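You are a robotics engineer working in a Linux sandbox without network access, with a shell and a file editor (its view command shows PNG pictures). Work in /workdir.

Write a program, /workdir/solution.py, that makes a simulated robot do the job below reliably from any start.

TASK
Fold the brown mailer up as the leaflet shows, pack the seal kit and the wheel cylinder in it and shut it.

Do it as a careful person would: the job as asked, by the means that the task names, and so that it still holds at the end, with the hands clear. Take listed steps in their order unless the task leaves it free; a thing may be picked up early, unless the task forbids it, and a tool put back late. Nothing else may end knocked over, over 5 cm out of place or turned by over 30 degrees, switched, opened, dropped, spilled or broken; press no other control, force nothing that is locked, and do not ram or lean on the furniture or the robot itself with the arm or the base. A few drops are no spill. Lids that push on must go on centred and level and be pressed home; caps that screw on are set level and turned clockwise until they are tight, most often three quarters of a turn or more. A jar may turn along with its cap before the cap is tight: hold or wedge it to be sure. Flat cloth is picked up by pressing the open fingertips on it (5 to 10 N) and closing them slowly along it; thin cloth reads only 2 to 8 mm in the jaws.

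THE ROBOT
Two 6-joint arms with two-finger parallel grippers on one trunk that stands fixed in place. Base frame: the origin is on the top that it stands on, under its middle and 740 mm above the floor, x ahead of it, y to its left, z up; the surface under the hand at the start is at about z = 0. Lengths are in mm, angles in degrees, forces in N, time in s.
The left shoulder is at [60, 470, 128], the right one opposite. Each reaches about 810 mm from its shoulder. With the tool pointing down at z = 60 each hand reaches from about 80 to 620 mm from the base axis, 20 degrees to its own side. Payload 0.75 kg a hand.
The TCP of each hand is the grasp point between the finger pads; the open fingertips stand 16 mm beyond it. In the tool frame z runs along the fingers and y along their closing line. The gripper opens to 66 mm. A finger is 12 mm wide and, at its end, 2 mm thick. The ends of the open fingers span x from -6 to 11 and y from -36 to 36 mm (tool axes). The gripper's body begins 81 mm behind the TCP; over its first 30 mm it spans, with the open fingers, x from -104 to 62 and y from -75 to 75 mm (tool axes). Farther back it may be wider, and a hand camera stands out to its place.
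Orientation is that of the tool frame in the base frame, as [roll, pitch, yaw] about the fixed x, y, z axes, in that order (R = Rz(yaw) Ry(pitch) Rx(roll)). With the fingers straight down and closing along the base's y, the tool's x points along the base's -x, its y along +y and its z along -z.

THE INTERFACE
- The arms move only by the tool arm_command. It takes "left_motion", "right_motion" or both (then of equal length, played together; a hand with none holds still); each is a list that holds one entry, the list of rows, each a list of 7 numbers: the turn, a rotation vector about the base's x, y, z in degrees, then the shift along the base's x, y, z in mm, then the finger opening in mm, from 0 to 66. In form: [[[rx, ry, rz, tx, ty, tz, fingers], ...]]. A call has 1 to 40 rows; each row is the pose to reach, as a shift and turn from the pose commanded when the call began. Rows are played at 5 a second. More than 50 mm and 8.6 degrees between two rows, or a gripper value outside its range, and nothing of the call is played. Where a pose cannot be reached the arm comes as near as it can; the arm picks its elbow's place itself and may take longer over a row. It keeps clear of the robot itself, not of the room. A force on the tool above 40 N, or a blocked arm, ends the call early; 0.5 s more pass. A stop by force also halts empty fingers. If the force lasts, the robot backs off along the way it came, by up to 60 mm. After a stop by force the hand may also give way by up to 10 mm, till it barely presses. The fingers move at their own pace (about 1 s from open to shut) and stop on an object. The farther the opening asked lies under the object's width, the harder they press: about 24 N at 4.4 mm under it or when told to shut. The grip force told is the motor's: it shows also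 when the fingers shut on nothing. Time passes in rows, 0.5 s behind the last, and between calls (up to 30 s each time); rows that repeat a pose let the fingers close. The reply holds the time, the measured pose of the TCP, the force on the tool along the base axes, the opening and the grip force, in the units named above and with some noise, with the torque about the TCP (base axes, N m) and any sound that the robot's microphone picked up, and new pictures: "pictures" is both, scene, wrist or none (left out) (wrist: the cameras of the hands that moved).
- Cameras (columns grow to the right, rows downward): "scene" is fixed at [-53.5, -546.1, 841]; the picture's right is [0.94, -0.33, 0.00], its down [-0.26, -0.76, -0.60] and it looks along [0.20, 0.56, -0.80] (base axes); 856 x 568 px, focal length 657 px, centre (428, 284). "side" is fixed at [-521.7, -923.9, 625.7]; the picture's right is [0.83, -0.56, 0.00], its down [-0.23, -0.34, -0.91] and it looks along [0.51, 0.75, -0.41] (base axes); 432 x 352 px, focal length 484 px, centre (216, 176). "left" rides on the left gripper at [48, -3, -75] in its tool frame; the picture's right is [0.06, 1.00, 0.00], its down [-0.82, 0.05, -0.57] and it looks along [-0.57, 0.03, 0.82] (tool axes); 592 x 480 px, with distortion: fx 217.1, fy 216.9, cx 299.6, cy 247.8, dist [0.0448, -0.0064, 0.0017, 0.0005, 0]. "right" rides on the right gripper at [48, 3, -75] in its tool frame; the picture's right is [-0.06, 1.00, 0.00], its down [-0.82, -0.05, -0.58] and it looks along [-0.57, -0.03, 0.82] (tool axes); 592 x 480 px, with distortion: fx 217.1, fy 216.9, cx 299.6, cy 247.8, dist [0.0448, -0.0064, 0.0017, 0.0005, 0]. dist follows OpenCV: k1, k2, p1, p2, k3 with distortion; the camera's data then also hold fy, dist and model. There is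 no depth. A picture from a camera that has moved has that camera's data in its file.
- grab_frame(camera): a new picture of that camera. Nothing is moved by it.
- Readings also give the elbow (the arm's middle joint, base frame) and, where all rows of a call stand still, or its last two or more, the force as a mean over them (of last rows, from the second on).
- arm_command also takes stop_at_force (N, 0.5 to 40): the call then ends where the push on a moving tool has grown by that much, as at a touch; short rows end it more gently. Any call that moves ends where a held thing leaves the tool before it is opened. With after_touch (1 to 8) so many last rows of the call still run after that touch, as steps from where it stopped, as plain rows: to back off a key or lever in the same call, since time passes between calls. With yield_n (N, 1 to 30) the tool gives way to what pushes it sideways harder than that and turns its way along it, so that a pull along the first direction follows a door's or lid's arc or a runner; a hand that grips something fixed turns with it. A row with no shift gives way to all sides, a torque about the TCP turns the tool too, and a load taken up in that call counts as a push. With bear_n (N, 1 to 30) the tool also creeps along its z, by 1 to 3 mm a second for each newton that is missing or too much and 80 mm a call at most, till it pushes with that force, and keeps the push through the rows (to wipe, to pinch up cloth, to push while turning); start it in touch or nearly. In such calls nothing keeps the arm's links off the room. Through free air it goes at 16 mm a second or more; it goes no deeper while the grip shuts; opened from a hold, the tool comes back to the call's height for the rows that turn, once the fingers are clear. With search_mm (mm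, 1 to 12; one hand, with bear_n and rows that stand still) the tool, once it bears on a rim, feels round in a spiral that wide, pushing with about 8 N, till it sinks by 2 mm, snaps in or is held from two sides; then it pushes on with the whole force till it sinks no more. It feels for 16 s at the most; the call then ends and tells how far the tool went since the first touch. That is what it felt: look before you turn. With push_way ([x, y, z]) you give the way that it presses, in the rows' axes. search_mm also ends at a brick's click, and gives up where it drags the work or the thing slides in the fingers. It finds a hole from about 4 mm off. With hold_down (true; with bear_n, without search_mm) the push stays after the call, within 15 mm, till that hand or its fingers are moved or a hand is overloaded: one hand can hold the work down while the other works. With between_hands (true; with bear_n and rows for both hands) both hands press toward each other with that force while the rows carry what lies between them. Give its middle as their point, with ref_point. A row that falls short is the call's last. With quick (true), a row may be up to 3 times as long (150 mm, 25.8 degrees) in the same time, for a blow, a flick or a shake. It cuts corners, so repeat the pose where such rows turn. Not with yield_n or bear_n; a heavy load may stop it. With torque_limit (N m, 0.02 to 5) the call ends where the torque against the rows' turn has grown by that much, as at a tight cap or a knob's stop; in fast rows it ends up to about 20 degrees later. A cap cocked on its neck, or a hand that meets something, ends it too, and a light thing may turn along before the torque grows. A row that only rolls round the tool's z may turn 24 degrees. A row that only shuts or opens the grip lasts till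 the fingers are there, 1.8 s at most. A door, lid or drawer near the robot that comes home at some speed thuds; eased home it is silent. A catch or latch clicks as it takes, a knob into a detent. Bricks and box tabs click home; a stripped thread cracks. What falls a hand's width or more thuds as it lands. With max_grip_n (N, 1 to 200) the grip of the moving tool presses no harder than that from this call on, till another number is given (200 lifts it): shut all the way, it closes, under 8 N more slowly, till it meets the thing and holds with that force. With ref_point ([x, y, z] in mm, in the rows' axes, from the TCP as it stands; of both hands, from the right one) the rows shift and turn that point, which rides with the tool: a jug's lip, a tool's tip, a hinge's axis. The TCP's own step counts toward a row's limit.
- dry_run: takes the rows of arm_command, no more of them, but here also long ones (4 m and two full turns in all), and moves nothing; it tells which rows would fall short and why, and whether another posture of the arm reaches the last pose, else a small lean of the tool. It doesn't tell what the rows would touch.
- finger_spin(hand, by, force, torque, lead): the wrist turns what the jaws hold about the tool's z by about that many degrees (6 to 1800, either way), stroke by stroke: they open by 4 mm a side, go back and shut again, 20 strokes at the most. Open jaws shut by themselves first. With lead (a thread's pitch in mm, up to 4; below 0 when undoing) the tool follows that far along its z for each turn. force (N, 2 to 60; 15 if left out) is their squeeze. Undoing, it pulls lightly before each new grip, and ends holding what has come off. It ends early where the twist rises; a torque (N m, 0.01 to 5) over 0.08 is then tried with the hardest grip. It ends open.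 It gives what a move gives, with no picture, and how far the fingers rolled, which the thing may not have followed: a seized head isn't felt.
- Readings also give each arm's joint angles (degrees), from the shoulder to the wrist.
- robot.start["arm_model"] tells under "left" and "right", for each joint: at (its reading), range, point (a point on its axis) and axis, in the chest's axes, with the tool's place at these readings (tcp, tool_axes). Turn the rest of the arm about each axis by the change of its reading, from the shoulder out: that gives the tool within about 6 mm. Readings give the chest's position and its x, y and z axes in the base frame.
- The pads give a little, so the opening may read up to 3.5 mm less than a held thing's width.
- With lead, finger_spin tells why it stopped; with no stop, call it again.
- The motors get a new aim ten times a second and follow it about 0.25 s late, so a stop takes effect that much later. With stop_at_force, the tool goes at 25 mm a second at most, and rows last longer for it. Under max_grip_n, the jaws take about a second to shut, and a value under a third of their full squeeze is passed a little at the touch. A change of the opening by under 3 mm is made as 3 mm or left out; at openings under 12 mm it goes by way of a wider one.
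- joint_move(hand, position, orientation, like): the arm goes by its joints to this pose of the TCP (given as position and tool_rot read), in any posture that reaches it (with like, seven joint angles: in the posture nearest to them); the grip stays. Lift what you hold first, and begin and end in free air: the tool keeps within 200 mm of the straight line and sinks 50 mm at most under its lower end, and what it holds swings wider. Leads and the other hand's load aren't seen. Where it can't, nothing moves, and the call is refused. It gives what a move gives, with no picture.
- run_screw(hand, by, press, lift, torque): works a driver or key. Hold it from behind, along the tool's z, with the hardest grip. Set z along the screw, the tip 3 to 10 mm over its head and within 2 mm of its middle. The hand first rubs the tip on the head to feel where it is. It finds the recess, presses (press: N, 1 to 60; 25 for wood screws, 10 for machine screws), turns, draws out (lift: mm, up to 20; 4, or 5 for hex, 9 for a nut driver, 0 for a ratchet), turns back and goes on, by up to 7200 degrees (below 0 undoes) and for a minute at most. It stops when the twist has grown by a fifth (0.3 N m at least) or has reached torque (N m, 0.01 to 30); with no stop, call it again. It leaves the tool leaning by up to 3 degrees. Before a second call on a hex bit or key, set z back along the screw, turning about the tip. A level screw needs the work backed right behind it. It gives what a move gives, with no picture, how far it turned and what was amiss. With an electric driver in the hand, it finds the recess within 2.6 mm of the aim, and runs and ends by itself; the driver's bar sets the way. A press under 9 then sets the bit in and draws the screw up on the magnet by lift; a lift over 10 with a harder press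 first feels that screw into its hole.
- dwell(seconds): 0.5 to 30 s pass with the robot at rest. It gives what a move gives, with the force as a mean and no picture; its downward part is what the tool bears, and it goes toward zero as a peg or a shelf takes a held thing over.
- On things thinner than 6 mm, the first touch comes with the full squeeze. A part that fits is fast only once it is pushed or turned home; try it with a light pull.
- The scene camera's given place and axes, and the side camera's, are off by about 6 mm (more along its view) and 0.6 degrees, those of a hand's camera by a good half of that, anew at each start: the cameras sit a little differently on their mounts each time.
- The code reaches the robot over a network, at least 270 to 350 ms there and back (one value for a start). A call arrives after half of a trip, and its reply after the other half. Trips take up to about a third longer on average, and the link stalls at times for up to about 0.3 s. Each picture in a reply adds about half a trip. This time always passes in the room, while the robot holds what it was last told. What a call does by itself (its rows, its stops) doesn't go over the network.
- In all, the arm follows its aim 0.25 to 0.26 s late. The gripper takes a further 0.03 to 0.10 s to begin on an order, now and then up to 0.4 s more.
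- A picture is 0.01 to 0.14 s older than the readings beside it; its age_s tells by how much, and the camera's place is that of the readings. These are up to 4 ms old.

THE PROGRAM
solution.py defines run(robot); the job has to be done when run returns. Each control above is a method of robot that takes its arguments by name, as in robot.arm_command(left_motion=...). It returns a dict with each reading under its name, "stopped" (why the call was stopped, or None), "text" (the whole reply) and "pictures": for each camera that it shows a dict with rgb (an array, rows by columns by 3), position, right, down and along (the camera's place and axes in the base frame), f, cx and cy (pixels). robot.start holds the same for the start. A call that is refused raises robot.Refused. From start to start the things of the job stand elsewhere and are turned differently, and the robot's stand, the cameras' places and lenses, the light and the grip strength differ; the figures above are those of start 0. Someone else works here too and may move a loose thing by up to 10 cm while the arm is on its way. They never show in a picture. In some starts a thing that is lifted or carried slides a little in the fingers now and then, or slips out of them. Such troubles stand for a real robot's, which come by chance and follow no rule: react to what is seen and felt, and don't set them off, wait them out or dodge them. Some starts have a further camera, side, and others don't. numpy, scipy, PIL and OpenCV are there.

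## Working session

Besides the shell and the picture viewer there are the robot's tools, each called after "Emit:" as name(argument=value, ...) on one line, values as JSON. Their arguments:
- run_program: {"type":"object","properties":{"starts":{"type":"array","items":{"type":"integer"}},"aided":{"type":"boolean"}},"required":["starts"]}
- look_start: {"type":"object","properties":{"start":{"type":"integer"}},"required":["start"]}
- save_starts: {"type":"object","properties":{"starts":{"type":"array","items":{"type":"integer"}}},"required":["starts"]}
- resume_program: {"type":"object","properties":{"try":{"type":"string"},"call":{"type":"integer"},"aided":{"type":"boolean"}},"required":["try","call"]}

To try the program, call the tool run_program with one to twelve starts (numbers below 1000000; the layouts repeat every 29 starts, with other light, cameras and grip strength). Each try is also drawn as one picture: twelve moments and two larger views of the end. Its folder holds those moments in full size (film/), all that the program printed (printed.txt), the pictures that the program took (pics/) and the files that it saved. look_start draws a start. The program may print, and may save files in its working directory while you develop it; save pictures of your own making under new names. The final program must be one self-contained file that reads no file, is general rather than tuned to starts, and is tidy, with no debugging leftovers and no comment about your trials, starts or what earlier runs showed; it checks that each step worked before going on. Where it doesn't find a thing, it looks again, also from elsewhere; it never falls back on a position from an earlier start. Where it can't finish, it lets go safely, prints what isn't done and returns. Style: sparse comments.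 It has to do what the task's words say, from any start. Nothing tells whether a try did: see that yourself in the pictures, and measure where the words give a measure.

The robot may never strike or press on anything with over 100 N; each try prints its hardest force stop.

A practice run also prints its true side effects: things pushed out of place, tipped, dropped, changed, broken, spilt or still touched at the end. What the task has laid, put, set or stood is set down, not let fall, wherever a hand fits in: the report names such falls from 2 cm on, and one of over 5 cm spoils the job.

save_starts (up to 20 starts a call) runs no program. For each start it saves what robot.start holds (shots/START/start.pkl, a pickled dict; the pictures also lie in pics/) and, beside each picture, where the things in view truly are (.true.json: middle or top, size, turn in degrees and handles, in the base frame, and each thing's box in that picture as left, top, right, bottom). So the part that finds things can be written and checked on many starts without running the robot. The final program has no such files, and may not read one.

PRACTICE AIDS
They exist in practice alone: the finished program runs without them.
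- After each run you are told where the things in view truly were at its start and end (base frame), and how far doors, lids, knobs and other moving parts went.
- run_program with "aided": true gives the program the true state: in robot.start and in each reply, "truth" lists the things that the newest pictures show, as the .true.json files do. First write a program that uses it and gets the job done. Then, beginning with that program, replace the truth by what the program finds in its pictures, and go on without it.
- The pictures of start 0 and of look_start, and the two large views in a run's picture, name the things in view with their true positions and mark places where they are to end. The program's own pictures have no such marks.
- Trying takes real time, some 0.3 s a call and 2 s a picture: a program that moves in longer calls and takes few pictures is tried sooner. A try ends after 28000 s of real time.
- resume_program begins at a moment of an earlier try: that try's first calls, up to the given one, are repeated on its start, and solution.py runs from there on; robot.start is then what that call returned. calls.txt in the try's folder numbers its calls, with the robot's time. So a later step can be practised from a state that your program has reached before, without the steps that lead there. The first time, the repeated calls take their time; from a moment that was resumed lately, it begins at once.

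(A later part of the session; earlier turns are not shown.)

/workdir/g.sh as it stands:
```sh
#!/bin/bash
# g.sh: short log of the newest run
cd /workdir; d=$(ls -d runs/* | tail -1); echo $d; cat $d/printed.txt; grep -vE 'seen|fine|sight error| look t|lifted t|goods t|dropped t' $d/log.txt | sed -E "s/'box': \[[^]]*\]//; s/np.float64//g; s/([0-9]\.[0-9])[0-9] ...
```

```bash
cd /workdir; sed -n 241,460p dev/job.py
```

```text
    """Pinches the side wall shut, lifting if its tab catches on the floor. Then the jaws slide down it with a lighter grip, which drags the tab into its slot."""
    h = s.work; move = lambda by, *rest, **kw: b.go({h: [(h.aimed()[0] + by, *rest)]}, renew=False, **kw)
    for k, (grip, force) in enumerate(((12, 23), (13.5, 26), (11, 24))):
        if k:
            move(0, hold=3, max_grip_n=7)
            for _ in range(3): move((26 - h.tip()[2]) * UP, speed=8)
            move(0, hold=5, max_grip_n=200)
        for _ in range(4):
            if h.width() > 10.5: move(4 * UP, hold=3); show(b, 'lift', h)
        move(0, straddle(s, -2), hold=3, max_grip_n=grip)
        try: move(0, hold=7, bear_n=force, **DOWNWARD)
        except Blocked: pass
        peek(b, 'bear', h.name, **s.all(top=80, inner=99)); show(b, 'bear', h)
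        if b.clicks: b.seated.add(s.end); break
    move(15 * UP, speed=8, hold=0); move(0, None, 34, hold=3); move(80 * UP, straddle(s, 6), speed=15, hold=0, max_grip_n=200); b.resync(h)
def wall_pose(s, lean): return s.at(-8, -83.5, 44), rotv(s.m.way(0, -lean, 0)) @ s.aim(90, 0, 90)
def cross(b):
    m, s = b.box, Side(b, 'R'); let_go(b, [b.L], 110); travel(b, b.L, (m.at(-30, 120, 190), b.L.aimed()[1]), grip=66)
    carry(b, b.R, lambda: wall_pose(s, 16), 'L'); park(b, s)
def flip_left(b): raise_edge(b, b.L, 'innerL')
def hold_right(b):
    travel(b, b.L, (b.box.at(-20, 230, 150), b.box.aim(-90, 30, 0))); hold_ears(b, Side(b, 'L'))
def leave(b):
    L, R, m = b.L, b.R, b.box; travel(b, L, (m.at(-40, 230, 190), m.aim(-90, 20, 0))); let_go(b, [R], 120); look(b)
BOARD = 12
GOODS = {KIT: dict(along=4, tilt=14, lean=0, width=46, v=-23), CYLINDER: dict(along=-17, tilt=-3, lean=12, width=26, v=34)}
def sight(b, name, near, reach): return locate(take_view(b, 'right', SLACK['right']), name, near, reach)
def in_tray(m, p): return (np.abs(m.local(p)[:2]) < (54, 86)).all()
def seek(b, name):
    """Looks for a thing outside the tray, from several places."""
    for p in (A(210, -170, 210), A(150, -260, 210), A(290, -270, 210), A(230, -50, 240), A(170, -130, 150)):
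        travel(b, b.R, (A(*b.R.tip()[:2], max(b.R.tip()[2], 170)), b.R.aimed()[1]), (p, aim(90, 0, 0)), grip=66)
        found = [k for k in sight(b, name, A(180, -130, BOARD), 290) if not in_tray(b.box, k[0]) and k[0][0] < 400]; log('  seek', name, found[:1])
        if found: return found[0]
def seek_inside(b, name):
    """Looks into the tray for a thing that has slipped from the fingers."""
    m, h = b.box, b.R; travel(b, h, (A(*h.tip()[:2], 150), h.aimed()[1]), (m.at(-10, 0, 130), grasp(KIT, m.yaw)), grip=66); look(b)
    for p, yaw in sight(b, name, m.at(0, 0, 3), 90):
        if in_tray(m, p) and (name == KIT or np.linalg.norm(p - m.at(0, GOODS[KIT]['v'], 3)) > 15): return p, yaw
def awkward(b, p, R, width):
    """The cost of a pose of the right hand: how far its wrist rolls, and how near it comes to the pole, the arm's foot and the mailer."""
    q = b.R.real.solve(p, R); F = layout(A(*b.box.p[:2], b.box.yaw), b.box.angle.values()); rim = np.einsum('nij,nj->ni', F[0][RIM_PANEL, :, :2], RIM_AT) + F[1][RIM_PANEL]
    room = lambda P: min(np.linalg.norm(P - np.clip(P, *np.transpose(part)), axis=1).min() for part in HAND_BODY)
    gap = min(room((P - p) @ R) - r for P, r in ((np.linspace((0, 0, 50), (-45, 0, 330), 20), 46), (b.R.kin.point[0] * grid([1], [1], (.3, .7, 1)), 75), (rim, 0)))
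    x, y, back = (TIP - (rim - p) @ R).T; rub = np.min([7 + back / 3 - np.abs(x), width / 2 + 2 + .44 * back - np.abs(y), back, 90 - back], 0).max()
    return 9999 if q is None else abs(q[5]) + 20 * max(0, abs(q[5]) - 150) + 12 * max(0, 30 - gap) + 60 * max(0, rub)
def grasp(name, yaw, lean=0): return Rz(yaw) @ rotv([lean, 0, 0]) @ aim(0, GOODS[name]['tilt'], 180)
def laden(h, name): return -6 < h.width() - GOODS[name]['width'] < 19
def pick(b, name, p, yaw):
    """Takes a thing across its width, beside its middle, with the fingertips close to its foot. Returns how high above it they are, or None."""
    h, k = b.R, GOODS[name]; along, opening, usual = k['along'], k['width'] + 17, k['lean'] * .4; spot = lambda z, a=0: p + Rz(yaw + a) @ A(along, 0, z)
    def cost(turn, lean):
        R = grasp(name, yaw + turn, lean); askew = in_tray(b.box, p) and np.cos(np.radians(yaw + turn - b.box.yaw)) < .85
        return awkward(b, spot(4, turn) - R @ TIP, R, opening) + 8 * abs(lean - usual) + 999 * askew
    least, turn, lean = min((cost(turn, lean), turn, lean) for turn in (0, 180) for lean in usual + A(0, 8, -8, 16, -16)); log('  stance', least, turn, lean)
    if least > 900: return None
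    yaw += turn; above = lambda z: (spot(z), grasp(name, yaw, lean)); travel(b, h, above(160), grip=66)
    for z, doubt in ((115, 30), (72, 15), (72, 15), (72, 15)):
        b.go({h: [above(z)]}, speed=20); h.learn(); found = sight(b, name, p, 45); log('  sight', z, found[:1])
        if not found or np.linalg.norm(found[0][0] - p) > doubt: return None
        p, yaw = found[0][0], yaw + (found[0][1] - yaw + 90) % 180 - 90
        if z > 100: continue
        b.go({h: [(*above(72), opening), above(34)]}, speed=14); b.settle({h: above(32)}); b.go({h: [above(12)]}, speed=8); sink(b, h, -4); high = h.tip()[2] - p[2]
        if -5 < high < 7: break
        if high < 0: p[2] = 0
        else: along += 3 * np.sign(along)
    else: b.go({h: [above(115)]}, speed=20); return None
    b.settle({h: (h.tip() + 1.5 * UP, above(0)[1])}, n=1); b.go({h: [(None, None, 0)]}, hold=7); show(b, 'grip', h)
    if not laden(h, name): b.go({h: [(None, None, opening)] * 4 + [above(115)]}, speed=20); return None
    b.load = name; b.go({h: [(h.aimed()[0] + 130 * UP,)]}, speed=15); peek(b, 'lifted', 'right')
    return high + 3
def set_down(b, h, z):
    """Lowers what the hand holds till it rests, and lets go."""
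    sink(b, h, z); show(b, 'down', h); peek(b, 'down', 'right'); b.go({h: [(None, None, min(66, h.width() + 12))]}, hold=4); b.load = None; b.go({h: [(h.aimed()[0] + 90 * UP,)]}, speed=15)
def stow(b, name, low):
    """Carries the held thing into the tray. Tells whether it got there."""
    m, h, k = b.box, b.R, GOODS[name]; shift = 0; pose = lambda z: (m.at(k['along'] - shift, k['v'], 3 + low + z), grasp(name, m.yaw, k['lean']))
    for _ in range(3):
        try:
            p, Q = pose(85); way = [(A(*h.tip()[:2], 140), h.aimed()[1]), (p + m.way(-10, -60, 30), Q), (p, Q)]
            travel(b, h, *way[2 * in_tray(m, h.tip()):]); look(b)
            if not laden(h, name): return False
            b.settle({h: pose(80)}); shift = slide(take_view(b, 'right', SLACK['right']), name, h.tip() - m.way(k['along'], 0, low), m.yaw); log('  slide', shift)
            b.settle({h: pose(72)}, n=2); b.go({h: [pose(24)]}, speed=12); b.settle({h: pose(20)}, n=1, tol=2); b.go({h: [pose(9)]}, speed=6)
            if not laden(h, name): return False
            set_down(b, h, low - 3); return True
        except Blocked:
            if not b.load: return True
            b.go({h: [(A(*h.tip()[:2], 120),)]}, speed=12)
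    raise Failed
def put(b, name):
    """Packs a thing. One that slips into the tray is taken up and set down again, where the fingers fit in."""
    h = b.R; slipped, tries_inside = False, 0
    for _ in range(7):
        found = seek(b, name) or slipped and seek_inside(b, name)
        if not found: continue
        tries_inside += in_tray(b.box, found[0])
        if tries_inside > 2: return print('The %s slipped from the fingers, and lies in the tray as it fell.' % name)
        try: low = pick(b, name, *found)
        except Blocked: low = None; back_out(b, h)
        if low is not None and laden(h, name) and stow(b, name, low): return
        slipped |= bool(b.load); b.load = None
    raise Failed
def pack(b):
    m, h = b.box, b.R
    for name in GOODS:
        if name not in b.packed: put(b, name); b.packed.add(name); placed(b, name)
    travel(b, h, (m.at(-50, -60, 130), h.aimed()[1]), (m.at(-60, -200, 150), m.aim(90, 30, 0))); look(b)
def park(b, s): travel(b, s.work, (s.at(-50, -270, 150), s.aim(90, 30, 0)), grip=36)
def grip_wall(b, s):
    """Takes the side wall in the jaws and bears down on it. The other hand lets go of its wall."""
    h = s.work; p, Q = wall_pose(s, 33)
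    if b.holding(h, 'wall'): return
    loose(b, Side(b, 'L' if s.k > 0 else 'R')); travel(b, h, (p - 100 * Q[:, 2] + s.way(0, -60, 0), Q), grip=40); clasp(b, h, lambda: wall_pose(s, 33)); b.press([h], 12, 'wall'); show(b, 'wall', h); look(b)
def loose(b, s):
    if b.holding(s.work, 'wall'): unclasp(b, s.work); park(b, s)
def wing(b, s):
    """Turns a wing in with the flank of a finger on its edge, then pinches it flat on the lid."""
    m, h = b.box, s.work; grip_wall(b, Side(b, 'L' if s.k > 0 else 'R')); lid = m.angle['lid']; Q = lambda heading: s.aim(heading, np.interp(heading, (60, 103), (36, 56)), 0)
    def at(a, give, heading):
        m.angle['lid'] = lid + give; return s.face('wing', 160, -115, Q(heading))(a)
    p, R = at(s.angle('wing') - 16, 0, 90); travel(b, h, (p + s.way(0, -70, 40), R)); b.go({h: [(p,)]}, speed=15); h.learn(); peek(b, 'ready')
    turn = [at(*k) for k in ((15, 7, 88), (30, 12, 76), (45, 15, 62), (60, 13, 55), (75, 8, 60), (88, 3, 76))]; m.angle['lid'] = lid + 2; R = Q(103)
    at = lambda a, w, R=R: (s.on('wing', 168, -111, -2, wing=a) - R @ (finger(R, s.way(-1, 0, 0), w) - TIP), R, w)
    way = [at(*k) for k in ((92, 58), (105, 49), (120, 42), (138, 33), (154, 25))]; lag = steer(b, h, turn + [at(90, w, Q(a)) for w, a in ((19, 80), (38, 82), (58, 86))] + way)
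    b.go({h: [(s.on('lid', 168, -42, 3) + lag, R, 0)]}, hold=7); peek(b, 'pinch', h.name, **s.all(wing=175))
    b.go({h: way[::-1] + [(way[0][0] + s.way(0, -50, 30),)]}, speed=14); look(b, **s.all(wing=95, lid=lid + 3))
def astride(m, tilt): return rotv(m.way(0, tilt, 0)) @ m.aim(-90, np.interp(tilt, (-25, 0), (16, 32)), 0)
def tuck_down(b):
    """Folds the tuck flap by pressing down on its edge with the flat of a finger, which leaves the lid standing."""
    m, h = b.box, b.L; grip_wall(b, Side(b, 'R')); Q = m.aim(-31, 63, -90); k = m.angle; under = TIP + A(0, 2 + .44 * 22, 0) * -np.sign(Q[2, 1]) - A(0, 0, 22)
    at = lambda lid, a: (m.on('tuck', 274, 33, 0, lid=lid, tuck=a) - Q @ (under - TIP), Q); p = at(k['lid'], k['tuck'])[0]
    travel(b, h, (p + m.way(-70, 95, 10), Q), (p + m.way(-55, 50, 14), Q)); look(b); p = at(k['lid'], k['tuck'])[0]
    b.go({h: [(p + m.way(-40, 20, 18),), (p + 14 * UP,)]}); b.settle({h: (p + 10 * UP, Q)}, n=1); peek(b, 'ready')
    way = [at(*k) for k in ((k['lid'], k['tuck']), (k['lid'], 28), (0, 45), (0, 62), (0, 80))] + [(m.on('tuck', 252, 22, -2, lid=0, tuck=a), Q) for a in (98, 115, 135)]
    steer(b, h, way); b.go({h: way[:2:-1] + [(way[3][0] + m.way(-20, 70, 25),)]}, speed=14); look(b, lid=0, tuck=72)
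def corner(m, lid, a, tilt, r=29):
    """The jaws astride the crease between lid and tuck flap, the front finger r from it on the flap."""
    Q = astride(m, tilt); y = Q[:, 1] * np.sign(Q[:, 1] @ m.way(1, 0, 0)); p = m.on('tuck', 216 + r, 10, 0, lid=lid, tuck=a); F, t = m.frames(lid=lid)['lid']
    w = (t - p) @ F[:, 2] / (y @ F[:, 2]); return p + y * w / 2, Q, w
def lead_in(b):
    """Takes the corner of lid and tuck flap in the jaws, and leads the flap in behind the front wall."""
    m, h = b.box, b.L; Q = lambda t: astride(m, t); k = m.angle
    at = lambda lid, a, r, t, w, off=1.5: (m.on('tuck', 216 + r, 10, -off, lid=lid, tuck=a) - Q(t) @ (finger(Q(t), m.way(-1, 0, 0), w) - TIP), Q(t), w)
    p = at(k['lid'], k['tuck'], 36, 0, 66, 18)[0]; travel(b, h, (p + m.way(-15, 140, 10), Q(0)), (p + m.way(0, 110, 10), Q(0)), grip=66); look(b)
    p = at(k['lid'], k['tuck'], 36, 0, 66, 18)[0]; b.go({h: [(p + m.way(0, 80, 10),), (p,)]}); h.learn(); peek(b, 'ready')
    steer(b, h, [at(*k) for k in ((k['lid'] + 4, 82, 36, 4, 66), (6, 100, 32, 10, 60), (6, 120, 29, 16, 46))])
    steer(b, h, [corner(m, lid, 122, tilt) for lid, tilt in ((6, 20), (18, 10), (30, -2), (42, -13), (52, -22), (60, -26), (67, -28))])
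def close(b):
    """Shuts the lid, and presses it home with the rear finger. A lid that is nearly shut is only pressed."""
    m, h = b.box, b.L; loose(b, Side(b, 'R')); Q = lambda t: astride(m, t); ajar = m.angle['lid']
    at = lambda a, t, w: (m.on('lid', 190, 10, -1, lid=a) - Q(t) @ (finger(Q(t), m.way(1, 0, 0), w) - TIP), Q(t), w)
    way = [k for k in ((67, -12, 48), (68, 2, 66), (75, 8, 66), (82, 10, 66), (88, 10, 66), (92, 10, 66), (95, 10, 66)) if k[0] > min(ajar, 82)]
    if ajar < 62: lead_in(b)
    else: p = at(ajar, 10, 66)[0]; travel(b, h, (p + 80 * UP, Q(10)), (p + 15 * UP, Q(10)), grip=66)
    steer(b, h, [at(*k) for k in way]); show(b, 'shut', h)
    b.go({h: [(h.tip() + 80 * UP,)]}, speed=10); b.call('dwell', seconds=3); look(b, lid=90, tuck=92, wingL=90, wingR=90)
def side_steps(end):
    yield ear_b1, end, dict(bear=(30, 130))
    yield ear_b2, end, dict(bear=(82, 130))
    yield ear_f, end, dict(fear=(80, 130))
    yield side_up, end, dict(outer=(20, 80))
    if end == 'R': yield from ((front_upright, end, {}), (back_upright, end, {}))
    yield side_over, end, dict(outer=(82, 100), inner=(70, 115))
STEPS = [(start, '', {}), (turn1, '', {}), (flips, '', {}), (back_up, '', dict(back=(15, 110))), (back_over, '', dict(back=(88, 110))), (turn2, '', {}),
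         (front_up, '', dict(front=(30, 110))), (front_over, '', dict(front=(88, 110))), (hold_left, '', {}), *side_steps('R'), (lid_back, 'R', dict(lid=(-40, -7))),
         (cross, '', {}), (flip_left, '', {}), (hold_right, '', {}), *side_steps('L'), (leave, '', {}), (pack, '', {}),
         (wing, 'R', dict(wing=(88, 130))), (wing, 'L', dict(wing=(88, 130))), (tuck_down, '', dict(tuck=(62, 120))), (close, '', dict(lid=(86, 100)))]
MOVERS = dict(back=turn1, front=turn2, R=hold_left, L=cross)
def astray(b):
    if not b.station or b.station == 'back' and b.box.angle['back'] > 12 or b.box.angle['lid'] > 40: return False
    x, y, yaw = STATIONS[b.station]; return max(abs(yaw - b.box.yaw) / 11, np.linalg.norm(A(x, y, 0) - b.box.p) / 30) > (1.6 if b.packed else 1)
def clear(b):
    for end in 'LR': loose(b, Side(b, end))
    for h in b.hands: let_go(b, [h], 110)
def recover(b, lost, **expect):
    """Draws the hands back and finds the mailer anew, if need be from further off."""
    for k in range(4):
        try:
            if lost: clear(b)
            for h in b.hands:
                if h not in b.holds: back_out(b, h)
            for h, y in zip(b.hands, (330, -90)) if k else ():
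                travel(b, h, (A(*h.tip()[:2], max(h.tip()[2], 200)), h.aimed()[1]), (A(190 + 45 * k, y, 240), aim(-90 * np.sign(y), 15, 0)), grip=66)
            return look(b, 30, **expect)
        except Blocked: lost = True
    raise Failed
def perform(b, step, end, goal):
    """Does a step until the creases stand within its goal."""
    s = Side(b, end or 'R'); goal = s.all(**goal); within = lambda: all(lo <= b.box.angle[k] <= hi for k, (lo, hi) in goal.items())
    met = lambda: within() and (step is not side_over or end in b.seated)
    for _ in range(4):
        if goal and met(): return
        try:
            if step not in MOVERS.values() and astray(b): log('  ASTRAY'); clear(b); MOVERS[b.station](b)
            step(b, s) if end else step(b)
            if met(): return
            log('  NOT MET', {k: round(b.box.angle[k]) for k in goal})
        except Blocked as cause:
            log('  BLOCKED', type(cause).__name__); peek(b, 'blocked', 'scene', 'left', 'right')
            if step is start: raise Failed
            recover(b, isinstance(cause, Lost), **{k: (b.box.angle[k] + lo) / 2 for k, (lo, _) in goal.items()})
    if not (goal and within()): raise Failed
    if not met(): b.seated.add(end); print('A side wall is shut, but its tab was not heard to click.')
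def withdraw(b):
    for _ in range(2):
        try:
            if b.load: set_down(b, b.R, 0)
            clear(b)
            for h in b.hands: back_out(b, h)
            return
        except Blocked: continue
def run(robot):
    b = Bot(robot)
    for step, end, goal in STEPS:
        try: perform(b, step, end, goal)
        except (Failed, robot.Refused, np.linalg.LinAlgError):
            todo = ['folding the tray'] * (len(b.seated) < 2) + ['packing the ' + name for name in GOODS if name not in b.packed] + ['shutting the lid']
            print('Stopped at %s. Not done: %s.' % (step.__name__, ', '.join(todo))); break
    withdraw(b)
```

```bash
cd /workdir; cat dev/see.py
```

```text
def survey():
    """Points along the panels' edges with their outward normals, a map of the flat blank, and which crease moves which panel."""
    rim, chart, moves = [], np.full((500, 500), -1, np.int16), np.eye(len(PANELS), dtype=bool)
    for k, (parent, _, _, shape) in enumerate(PANELS.values()):
        shape = np.array(shape, float); cv2.fillPoly(chart, [np.int32((shape + CHART) * 16)], k, shift=4)
        sense = np.sign(cv2.contourArea(np.float32(shape), True))
        for a, b in zip(shape, np.roll(shape, -1, 0)):
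            length = np.linalg.norm(b - a); t = (b - a) / length; n = int(length / 6.5)
            rim += [(k, *(a + t * length * (i + .5) / n), t[1] * sense, -t[0] * sense) for i in range(n)]
        if parent: moves[:, k] |= moves[:, list(PANELS).index(parent)]
    rim = np.array(rim); return rim[:, 0].astype(int), rim[:, 1:3], rim[:, 3:], chart, moves
CHART = A(170, 250)
RIM_PANEL, RIM_AT, RIM_OUT, PANEL_MAP, MOVES = survey()
CREASE_AT = np.array([(*p[1], 1.5) for p in PANELS.values()])
CREASE_WAY = np.array([(p[2][1], -p[2][0], 0) for p in PANELS.values()], float)
def twists(axes, points):
    """Shift and turn, per degree, of turns about axes through points."""
    return np.radians(np.c_[np.cross(points, axes), axes])
def free_twists(R, p): return np.r_[np.c_[R.T, np.zeros((3, 3))], twists(R.T, p)]
class Guess:
    """Unknowns, with what is expected of them."""
    def __init__(s, mean, doubt):
        s.mean = np.array(mean, float); s.x = s.mean.copy(); s.doubt = np.zeros_like(s.x) + doubt; s.left = s.doubt.copy()
def layout(place, bends):
    """The frames of all panels."""
    m = Mailer(); m.p, m.yaw, m.angle = A(*place[:2], 0), place[2], dict(zip(PANELS, bends))
    return [np.array(k) for k in zip(*m.frames().values())]
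class View:
    """A picture without distortion. rig holds the errors of joints, foot and mount, own what is left of them in this picture."""
    def __init__(s, c, rig, hand, hidden, slack):
        U, _, V = np.linalg.svd(np.array([c['right'], c['down'], c['along']], float).T); R, p = U @ V, np.array(c['position'], float)
        s.K = np.array([[c['f'], 0, c['cx']], [0, c.get('fy', c['f']), c['cy']], [0, 0, 1.]]); s.rgb = np.asarray(c['rgb'])
        s.mask = np.zeros(s.rgb.shape[:2], np.uint8)
        if 'dist' in c:
            flat = cv2.undistort(np.dstack([s.rgb, s.mask + 255]), s.K, np.array(c['dist'], float)); s.rgb, s.mask = flat[..., :3].copy(), cv2.dilate(np.uint8(flat[..., 3] < 255), None)
        s.rig, s.hand, s.hidden, s.own = rig, hand, hidden, Guess(np.zeros(6), np.repeat(slack, 3))
        if hand: s.q = hand.q(); p0, R0 = hand.kin.fk(s.q); R, p = R0.T @ R, (p - p0) @ R0
        s.mount = R, p; s.update()
        light = cv2.GaussianBlur(np.log(s.rgb.astype(np.float32) + 10), (0, 0), .6)
        for hull in hidden: s.cover(hull)
        s.img = np.dstack([light.mean(2), 2.5 * (light[..., 0] - light[..., 2]), np.full_like(light[..., 0], .5)]); s.img[s.mask > 0] = np.nan
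    def update(s):
        R, p = s.mount; R, p = rotv(s.rig.x[15:]) @ R, p + s.rig.x[12:15]; Rt, pivot, joints = np.eye(3), A(200, 100, 0), np.zeros((12, 6))
        if s.hand:
            pt, Rt, J, at = s.hand.kin.warped(s.rig.x).fk(s.q, True); R, p, pivot, joints = Rt @ R, pt + Rt @ p, pt + Rt @ TIP, np.r_[twists(J[3:].T, at), free_twists(np.eye(3), at[0])]
        Q = rotv(s.own.x[3:]); s.R, s.p = Q @ R, Q @ (p - pivot) + pivot + s.own.x[:3]
        s.twists = np.r_[joints, free_twists(Rt, s.p), free_twists(np.eye(3), pivot)]; s.M = s.R @ s.K.T
    def pixel(s, P):
        Q = (P - s.p) @ s.M; return np.where(Q[..., 2:] > 8, Q[..., :2] / np.maximum(Q[..., 2:], 8), -99)
    def rays(s, q): return np.concatenate([q, np.ones_like(q[..., :1])], -1) @ np.linalg.inv(s.M)
    def at(s, q): return cv2.remap(s.img, np.float32(q), None, cv2.INTER_LINEAR, borderValue=(np.nan,) * 3)
    def cover(s, hull):
        Q = (hull - s.p) @ s.M; a, b = Q[Q[:, 2] > 8][:, None], Q[Q[:, 2] <= 8][None]
        Q = np.r_[a[:, 0], (a + (b - a) * (a[..., 2:] - 8) / (a[..., 2:] - b[..., 2:])).reshape(-1, 3)]
        if len(Q): cv2.fillConvexPoly(s.mask, cv2.convexHull(np.int32(Q[:, :2] / Q[:, 2:])), 1)
    def cast(s, F, rays):
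        """The panel that each ray meets first (or -1), and how far along."""
        eye = np.einsum('kji,kj->ki', F[0], s.p - F[1]); D = rays @ F[0]
        far = ((3 * (eye[:, 2] > 1.5) - eye[:, 2])[:, None] / (D[..., 2] + 1e-9))
        u, v = (np.clip(eye[:, i, None] + far * D[..., i] + CHART[i] + .5, 0, 499).astype(int) for i in (0, 1))
        far = np.where((PANEL_MAP[v, u] == np.arange(len(eye))[:, None]) & (far > 0), far, np.inf); first = far.min(0)
        return np.where(first < np.inf, far.argmin(0), -1), first
    def edges(s, F, panels=None):
        """The edges that face the camera: panel, place, way across the line of sight, and whether anything but card lies behind."""
        side = ((s.p - F[1]) * F[0][:, :, 2]).sum(1) > 1.5; i = slice(None) if panels is None else panels[RIM_PANEL]; k = RIM_PANEL[i]; R = F[0][k]
        P = np.einsum('nij,nj->ni', R, np.c_[RIM_AT[i], 3 * side[k]]) + F[1][k]; out = np.einsum('nij,nj->ni', R[:, :, :2], RIM_OUT[i]); ray = P - s.p
        across = unit(np.cross(ray, np.cross(out, R[:, :, 2]))); slant = (across * out).sum(1); across *= np.sign(slant)[:, None]
        hit, far = (x.reshape(2, -1) for x in s.cast(F, np.r_[ray - 2.5 * out, ray + 5 * across]))
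        flush = (hit[1] >= 0) & (np.abs((F[0][hit[1], :, 2] * R[:, :, 2]).sum(1)) > .9) & (side[hit[1]] == side[k])
        keep = (hit[0] == k) & (np.abs(slant) > .15) & ~flush & ((far[1] - 1) * np.linalg.norm(ray, axis=1) > -9)
        return k[keep], P[keep], across[keep], hit[1][keep] < 0
    def learn(s, F=None):
        """Rates each pixel as card by its colour, from where card is expected, or else as brighter and browner than the table."""
        q = grid(range(2, s.img.shape[1], 6), range(2, s.img.shape[0], 6)); c = s.at(q[None])[0]; rays = s.rays(q); seen = np.isfinite(c[:, 0])
        spot = s.p - rays * (s.p[2] / np.minimum(rays[:, 2:], -1e-3)); near = seen & (np.linalg.norm(spot[:, :2] - (230, 50), axis=1) < (700 if s.hand else 430)) & (spot[:, 0] > -40)
        img = np.nan_to_num(s.img[..., :2])
        if near.sum() < 50: return
        if F is None:
            tone = np.percentile(c[near, 1], 60); wood = near & (c[:, 1] > tone - .4); d = img - np.percentile(c[wood, :2], 40, axis=0)
            s.img[..., 2] = np.clip(d[..., 0] * 1.6 + d[..., 1] * 1., 0, 1) * (d[..., 1] > -.4); return
        card = seen & (s.cast(F, rays)[0] >= 0); cell = np.clip((img - (2.3, -1)) * (16, 14), 0, 63).astype(np.uint8); cells = cell[np.int32(q[:, 1]), np.int32(q[:, 0])].astype(int) @ (64, 1)
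        count = lambda pick: cv2.GaussianBlur(np.float32(np.bincount(cells[pick], minlength=4096).reshape(64, 64)), (0, 0), 1.)
        yes, no = count(card), count(near & ~card); s.img[..., 2] = ((yes + .01) / (yes + no + .03))[cell[..., 0], cell[..., 1]]
def edginess(inner, outer, open_):
    """How well two colours fit an edge of card, from 0 to 1."""
    step = np.minimum(np.hypot(inner[..., 0] - outer[..., 0], inner[..., 1] - outer[..., 1]) / .3, 1)
    return step * inner[..., 2] * np.where(open_, 1 - outer[..., 2], .5)
def place_search(views, place, bends, reach, step, about):
    """Tries shifts and turns all round a place. Returns the best."""
    n = np.ceil(np.divide(reach, step)); H = grid(*(np.arange(-k, k + 1) * d for k, d in zip(n[[0, 0, 1]], A(*step)[[0, 0, 1]]))); F = layout(place, bends); score = 0
    turns, which = np.unique(H[:, 2], return_inverse=True); Q = np.array([Rz(a) for a in turns]); shift = (H * (1, 1, 0) + about)[:, None]
    for v in views:
        _, P, across, open_ = (x[::2] for x in v.edges(F)); gap = np.maximum(.7 * step[0], 1.5 * np.linalg.norm(P - v.p, axis=1, keepdims=True) / v.K[0, 0])
        if not len(P): continue
        inner, outer = (v.at(v.pixel(((P + k * gap * across - about) @ Q.transpose(0, 2, 1))[which] + shift)) for k in (-1, 1))
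        score = score + np.nansum(edginess(inner, outer, open_) - .12, 1)
    h = H[np.argmax(score - 2 * ((H / A(*reach)[[0, 0, 1]]) ** 2).sum(1))]
    return A(*(Rz(h[2]) @ (A(*place[:2], 0) - about) + about + h * (1, 1, 0))[:2], place[2] + h[2])
def match(v, F, reach):
    """Looks for each edge within reach (mm) of where it should be. Keeps in the view: panel, point, normal, offset along it, weight."""
    k, P, across, open_ = v.edges(F); q = v.pixel(P); seen = np.isfinite(v.at(q[None])[0, :, 0]) if len(P) else np.zeros(0, bool)
    k, P, across, open_, q = (x[seen] for x in (k, P, across, open_, q)); v.found = None
    if len(P) < 3: return
    tangent = v.pixel(P + unit(np.cross(across, P - v.p))) - q; n = unit(tangent[:, ::-1] * (1, -1)); scale = ((v.pixel(P + across) - q) * n).sum(1); n *= np.sign(scale)[:, None]
    scale = np.clip(np.abs(scale), .7, 2); tap = .5 * np.maximum(scale, 1); t = np.arange(-2 * reach - 8, 2 * reach + 9.)
    line = q[:, None] + (n * tap[:, None])[:, None] * t[:, None]; c = sum(v.at(line + d * unit(tangent)[:, None] * scale[:, None, None]) for d in (-2, 0, 2)) / 3
    slope = np.hypot(*(c[:, 2:, :2] - c[:, :-2, :2]).transpose(2, 0, 1) * A(1, .5)[:, None, None]); slope = (slope[:, 5:-7] + 2 * slope[:, 6:-6] + slope[:, 7:-5]) / 4
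    wide = (c[:, :-4] + c[:, 2:-2] + c[:, 4:]) / 3; fit = edginess(wide[:, :-12], wide[:, 12:], open_[:, None])
    peak = (slope[:, 1:-1] >= slope[:, :-2]) & (slope[:, 1:-1] > slope[:, 2:]); off = t[8:-8] * tap[:, None]
    rate = np.nan_to_num(fit * peak * np.sqrt(np.minimum(slope[:, 1:-1] / .25, 1))); best = (rate * np.exp(-.6 * (off / scale[:, None] / reach) ** 2)).argmax(1); i = np.arange(len(P))
    a, b, c = (slope[i, best + d] for d in range(3)); off = off[i, best] + np.nan_to_num(tap * .5 * (a - c) / np.minimum(a - 2 * b + c, -1e-6))
    v.found = dict(k=k, at=np.einsum('nji,nj->ni', F[0][k], P - F[1][k]), n=n, goal=(q * n).sum(1) + off, w=np.clip(rate[i, best] / .3 - .15, 0, 1), scale=scale,
                   clear=np.isfinite(fit[:, fit.shape[1] // 2]), open=open_)
def solve(views, bends, tol, rounds=3):
    """Robust least squares for all unknowns that the views hang on. tol is the misfit, in mm, from which a point counts less."""
    views = [v for v in views if v.found]; blocks = list(dict.fromkeys([bends] + [g for v in views for g in (v.place, v.rig, v.own)]))
    ends = np.cumsum([len(g.x) for g in blocks]); cols = {g: np.arange(e - len(g.x), e) for g, e in zip(blocks, ends)}
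    for _ in range(rounds):
        H = np.diag(np.concatenate([g.doubt ** -2. for g in blocks])); rhs = H @ np.concatenate([g.mean - g.x for g in blocks]); frames = {}
        for v in views:
            F = frames[v.place] = frames.get(v.place) or layout(v.place.x, bends.x); f = v.found; k = f['k']
            P = np.einsum('nij,nj->ni', F[0][k], f['at']) + F[1][k]; q = v.pixel(P); along = (q * f['n']).sum(1)
            g = (f['n'] @ v.M[:, :2].T - along[:, None] * v.M[:, 2]) / np.maximum((P - v.p) @ v.M[:, 2:], 8) / f['scale'][:, None]; g = np.c_[g, np.cross(P, g)]
            creases = twists(np.einsum('kij,kj->ki', F[0], CREASE_WAY), np.einsum('kij,kj->ki', F[0], CREASE_AT) + F[1])
            J = np.c_[g @ creases.T * MOVES[:, k].T, g @ free_twists(np.eye(3), F[1][0])[[0, 1, 5]].T, -g @ v.twists.T]
            f['miss'] = miss = (f['goal'] - along) / f['scale']; w = f['w'] / (1 + (miss / tol) ** 2) ** 2 / tol ** 2
            c = np.concatenate([cols[x] for x in (bends, v.place, v.rig, v.own)]); H[np.ix_(c, c)] += J.T @ (J * w[:, None]); rhs[c] += J.T @ (w * miss)
        C = np.linalg.inv(H); d = C @ rhs
        for g in blocks: g.x = g.x + d[cols[g]]; g.left = np.sqrt(np.diag(C))[cols[g]]
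        for v in views: v.update()
    return C, cols
def refine(views, bends, reaches):
    for reach in reaches:
        for v in views: match(v, layout(v.place.x, bends.x), reach)
        solve(views, bends, max(reach / 2.5, .9))
def support(views, panels=None):
    """How many of the edge points in view were found where they belong, and how many were in view."""
    good = seen = 0
    for f in (v.found for v in views if v.found):
        pick = f['clear'] & (True if panels is None else panels[f['k']]); hit = (f['w'] > .25) & (np.abs(f['miss']) < 1.6)
        good += int((pick & hit).sum()); seen += int((pick & (hit | f['open'])).sum())
    return good, seen
FINGER = np.array([(x, y, z) for z, xs, ys in ((17.5, (-7, 11), (-1.5, 4)), (-36, (-24, 24), (1, 29)), (-53, (-30, 30), (2, 35)), (-75, (-30, 30), (2, 35))) for x in xs for y in ys], float)
HAND_BODY = [((-38, 30), (-80, 80), (-110, -70)), ((25, 66), (-14, 14), (-100, -68)), ((-120, 38), (-36, 36), (-155, -90)), ((-38, 38), (-38, 38), (-235, -105))]
def rod(a, b, r): return np.vstack([p + r * grid(*[(-1, 1)] * 3) for p in (a, b)])
def bulk(h, own):
    """Convex shapes round a hand and its arm. Its own camera sees only the fingers."""
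    p, R, _, at = h.real.fk(h.q(), True); shape = FINGER + (0 if own else 3) * np.sign(FINGER - FINGER.mean(0))
    parts = [(shape + (0, h.width() / 2, 0)) * (1, k, 1) for k in (-1, 1)]
    if not own: parts += [grid(*part) for part in HAND_BODY]
    return [x @ R.T + p for x in parts] + ([] if own else [rod(at[4], at[2], 36), rod(at[2], at[1], 36), rod(at[1], at[0] * (1, 1, 0), 55)])
POLE = [rod(A(0, 0, 40), A(0, 0, 50), 42), rod(A(-5, 0, 90), A(-100, 0, 650), 20)]
def find_flat(v, guess, reach):
    """Fits the flat blank to one picture, whose camera may be some degrees off. Tells whether it fits."""
    flat = Guess(np.zeros(len(PANELS)), 1e-3); rig, slack = v.rig, v.own.doubt; v.rig = Guess(rig.x, 1e-3); v.own.doubt = np.repeat((8., 3.), 3); x = guess; v.learn()
    for span, step in ([(reach, (25, 10))] if reach[0] > 50 else []) + [((40, 12), (8, 3))]: x = place_search([v], x, flat.x, span, step, A(*x[:2], 0) + Rz(x[2]) @ A(50, 0, 0))
    v.place = Guess(x, (20, 20, 6)); refine([v], flat, (14, 9)); v.learn(layout(v.place.x, flat.x)); refine([v], flat, (6, 4, 3))
    good, seen = support([v]); v.rig, v.own.doubt = rig, slack
    return good > max(45, .7 * seen)
def calibrate(views, place):
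    """Finds the errors of joints and camera mounts from pictures that were each fitted to the flat blank."""
    flat = Guess(np.zeros(len(PANELS)), 1e-3)
    for v in views: v.place = place; v.found['w'] = v.found['w'] * (np.abs(v.found['miss']) < 2); v.own.x = np.zeros(6); v.update()
    for tol in (30, 8, 3, 1): solve(views, flat, tol, 2)
    return flat
def take_view(b, name, slack):
    hand = {'left': b.L, 'right': b.R}.get(name); hidden = POLE + [x for h in (b.L, b.R) for x in bulk(h, h is hand)]
    return View(b.call('grab_frame', camera=name)['pictures'][name], b.rigs[name], hand, hidden, slack)
ARM_DOUBT = A(3, 3, 3, 3, 3, 3, 2, 2.5, 2, .45, .6, .1, 3, 3, 3, .4, .4, .4)
SCENE_DOUBT = np.r_[np.full(12, 1e-3), 8, 8, 8, .6, .6, .6]
```

```bash
cd /workdir; cat dev/track.py; ./g.sh | head -70; ls runs/093*
```

```text
SLACK = dict(scene=(1., .15), left=(1., .3), right=(1., .3))
SEATED = dict(outer=90, top=80, inner=99.5, fear=89.5, bear=89.5)
LIMITS = [dict(outer=(-15, 96), front=(-5, 106), back=(-5, 106), lid=(-45, 101)).get(k.rstrip('LR'), (-75, 125)) for k in PANELS]
def stride(j):
    """The turn of a crease that moves the farthest edge by 6 mm."""
    return min(7, 340 / ((RIM_AT[MOVES[j, RIM_PANEL]] - CREASE_AT[j, :2]) @ list(PANELS.values())[j][2]).max())
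def rate(views, place, bends):
    """How well a shape fits the pictures, less how unlikely it is."""
    F = layout(place, bends.x); total = -3 * np.log1p(((bends.x - bends.mean) / bends.doubt) ** 2).sum()
    for v in views:
        _, P, across, open_ = v.edges(F)
        if not len(P): continue
        inner, outer, *line = v.at(v.pixel(P + A(-3.2, 3.2, -1.6, 0, 1.6)[:, None, None] * across))
        step = np.minimum(np.hypot(*(inner - outer)[:, :2].T) / .3, 1) * np.minimum(1, np.where(open_, 2 - 2 * outer[:, 2], 1))
        groove = np.clip((np.minimum(inner[:, 0], outer[:, 0]) - np.min(line, 0)[:, 0]) / .2, 0, 1) * ~open_
        total += np.nansum((.85 * step + .4 * groove) * np.minimum(1, 2 * inner[:, 2]) - np.where(open_, .38, .3))
    return total
def bend_search(views, place, bends, j, lo, hi):
    """Tries the angles of one crease. Returns how much the fit has gained."""
    def score(a): bends.x[j] = a; return rate(views, place, bends)
    angles = [bends.x[j], *np.arange(max(lo, LIMITS[j][0]), min(hi, LIMITS[j][1]), stride(j))]; scores = [score(a) for a in angles]
    bends.x[j] = angles[np.argmax(scores)]; return max(scores) - scores[0]
def fit(views, x, bends, before):
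    """Fits pose and creases, from near the right place. Creases that may have moved are tried from their former angle to past the one expected."""
    for reach, step in (((28, 9), (7, 3)), ((6, 3), (3, 1.5))): x = place_search(views, x, bends.x, reach, step, A(*x[:2], 0))
    for v in views: v.learn(layout(x, bends.x))
    for j in np.flatnonzero(bends.doubt > 4.5): bend_search(views, x, bends, j, min(before[j], bends.x[j]) - 1.5 * bends.doubt[j], max(before[j], bends.x[j]) + 1.5 * bends.doubt[j])
    place, mean = Guess(x, (8, 8, 3)), bends.mean
    for v in views: v.place = place
    for _ in range(2):
        bends.mean = np.where(np.abs(bends.x - mean) > 2 * bends.doubt, bends.x, mean); refine(views, bends, (6, 4))
        for v in views: v.learn(layout(place.x, bends.x))
        refine(views, bends, (3,)); gain = 0
        for j in np.flatnonzero(bends.doubt > 1):
            good, seen = support(views, MOVES[j])
            if seen - good > max(4, .35 * seen): gain += bend_search(views, place.x, bends, j, bends.x[j] - 35, bends.x[j] + 35)
        if gain < 1.5: break
    else: refine(views, bends, (5, 3))
    good, seen = support(views); bends.mean = mean
    return rate(views, place.x, bends), good / (seen + 10), place.x, bends.x
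def look(b, doubt=12, place=None, was=None, others=(), **expect):
    """Updates the mailer from all cameras. expect gives the creases that were bent, others further shapes that it may have, place where it was slid to."""
    m = b.box; views = [take_view(b, name, slack) for name, slack in SLACK.items()]; before = A(*m.angle.values())
    fixed = {k + end: a for end in b.seated for k, a in SEATED.items()}; now = A(*m.p[:2], m.yaw); found = []
    shapes = [A(*{**m.angle, **expect, **k, **fixed}.values()) for k in ({}, *others)]
    spread = [.1 if k in fixed or k == 'base' else doubt if k in expect and k[:3] != 'top' else 3 for k in PANELS]; reaches = [None, ((60, 21), (10, 3)), ((150, 50), (15, 6))]
    if place is not None: now = was * .15 + place * .85; reaches[0] = (20 + .3 * np.linalg.norm((place - was)[:2]), 6 + .3 * abs(place[2] - was[2])), (8, 3)
    for reach in reaches:
        for k, shape in enumerate(shapes):
            for v in views: v.own.x = np.zeros(6); v.update(); v.learn(None if reach else layout(now, shape))
            x = place_search(views, now, shape, *reach, A(*now[:2], 0)) if reach else now
            bends = Guess(shape, spread); score, *rest = fit(views, x, bends, shape if k else before); found.append((score - 3 * (k > 0), *rest))
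        _, share, x, angles = max(found, key=lambda k: k[0])
        if share > .68: break
    log('  seen %.2f' % share, len(found))
    if share <= .4: m.angle.update(expect); raise Lost
    m.p, m.yaw = A(*x[:2], 0), x[2]; m.angle.update(zip(PANELS, angles))
    if place is None and (np.linalg.norm((x - now)[:2]) > 35 or abs(x[2] - now[2]) > 12): raise Lost
runs/093_start72
FAILED pack
== pack
  seek seal kit []
  seek seal kit [[array([ 152.2, -269.5,   12. ]), (80.0)]]
  stance 9.2 180 0.0
  sight 115 [[array([ 152.1, -269.5,   12. ]), (80.9)]]
  sight 72 [[array([ 152.1, -269.6,   12. ]), (81.3)]]
  sank [ 152.6 -274.    12.7] lag -0.8 1.3 [ 1.   1.6 17.2]
577 grip r tip [-116.9 -332.8   13.9] err [-0.9 -0.5 -0.3] F [1. 3. 0.] w 44.0
  DROP seal kit 1.5 [266.7   4.9 101.3]
  FELL {'name': 'seal kit', 'centre': [262.0, 5.0, 11.0], 'yaw': 4.0, 'tilt': 0, 'foot_top_z': [3.0, 19.0]}
  seek seal kit []
  seek seal kit []
  seek seal kit []
  seek seal kit []
  seek seal kit []
  seek seal kit []
  seek seal kit []
  seek seal kit []
  seek seal kit []
  seek seal kit []
  seek seal kit []
  seek seal kit []
  seek seal kit []
  seek seal kit []
  seek seal kit []
  seek seal kit []
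  seek seal kit []
  seek seal kit []
  seek seal kit []
  seek seal kit []
  seek seal kit []
  seek seal kit []
  seek seal kit []
  seek seal kit []
  seek seal kit []
  seek seal kit []
  seek seal kit []
  seek seal kit []
  seek seal kit []
  seek seal kit []
FAILED pack
719 failed t 1136.4 ([268.0, 57.0, 2.0], 0.0, 0) front=89 back=89 lid=-12 tuck=15 outerL=90 topL=81 innerL=99 outerR=90 topR=81 innerR=98
UNREACHABLE right [243.4  58.8 193.8] [  76.3   49.    16.9  -15.   110.4 -108.1] 2.7
UNREACHABLE right [241.   58.9 205.5] [  76.5   54.6    3.5  -15.7  117.6 -110. ] 6.5
557_sight_right.pkl
560_sight_right.pkl
563_sight_right.pkl
565_sight_right.pkl
579_lifted_right.pkl
585_dropped_scene.pkl
586_dropped_right.pkl
588_look_scene.pkl
589_look_left.pkl
590_look_right.pkl
593_sight_right.pkl
596_sight_right.pkl
599_sight_right.pkl
602_sight_right.pkl
605_sight_right.pkl
608_look_scene.pkl
609_look_left.pkl
610_look_right.pkl
611_sight_right.pkl
614_sight_right.pkl
617_sight_right.pkl
620_sight_right.pkl
623_sight_right.pkl
626_sight_right.pkl
629_look_scene.pkl
630_look_left.pkl
631_look_right.pkl
632_sight_right.pkl
635_sight_right.pkl
638_sight_right.pkl
641_sight_right.pkl
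644_sight_right.pkl
647_sight_right.pkl
650_look_scene.pkl
651_look_left.pkl
652_look_right.pkl
653_sight_right.pkl
656_sight_right.pkl
659_sight_right.pkl
662_sight_right.pkl
665_sight_right.pkl
668_sight_right.pkl
671_look_scene.pkl
672_look_left.pkl
673_look_right.pkl
674_sight_right.pkl
677_sight_right.pkl
680_sight_right.pkl
683_sight_right.pkl
686_sight_right.pkl
689_sight_right.pkl
692_look_scene.pkl
693_look_left.pkl
694_look_right.pkl
695_sight_right.pkl
698_sight_right.pkl
701_sight_right.pkl
704_sight_right.pkl
707_sight_right.pkl
710_sight_right.pkl
713_look_scene.pkl
714_look_left.pkl
715_look_right.pkl
716_sight_right.pkl
717_failed_scene.pkl
718_failed_left.pkl
719_failed_right.pkl
calls.txt
film
film.png
log.txt
pics
printed.txt
solution.py
```

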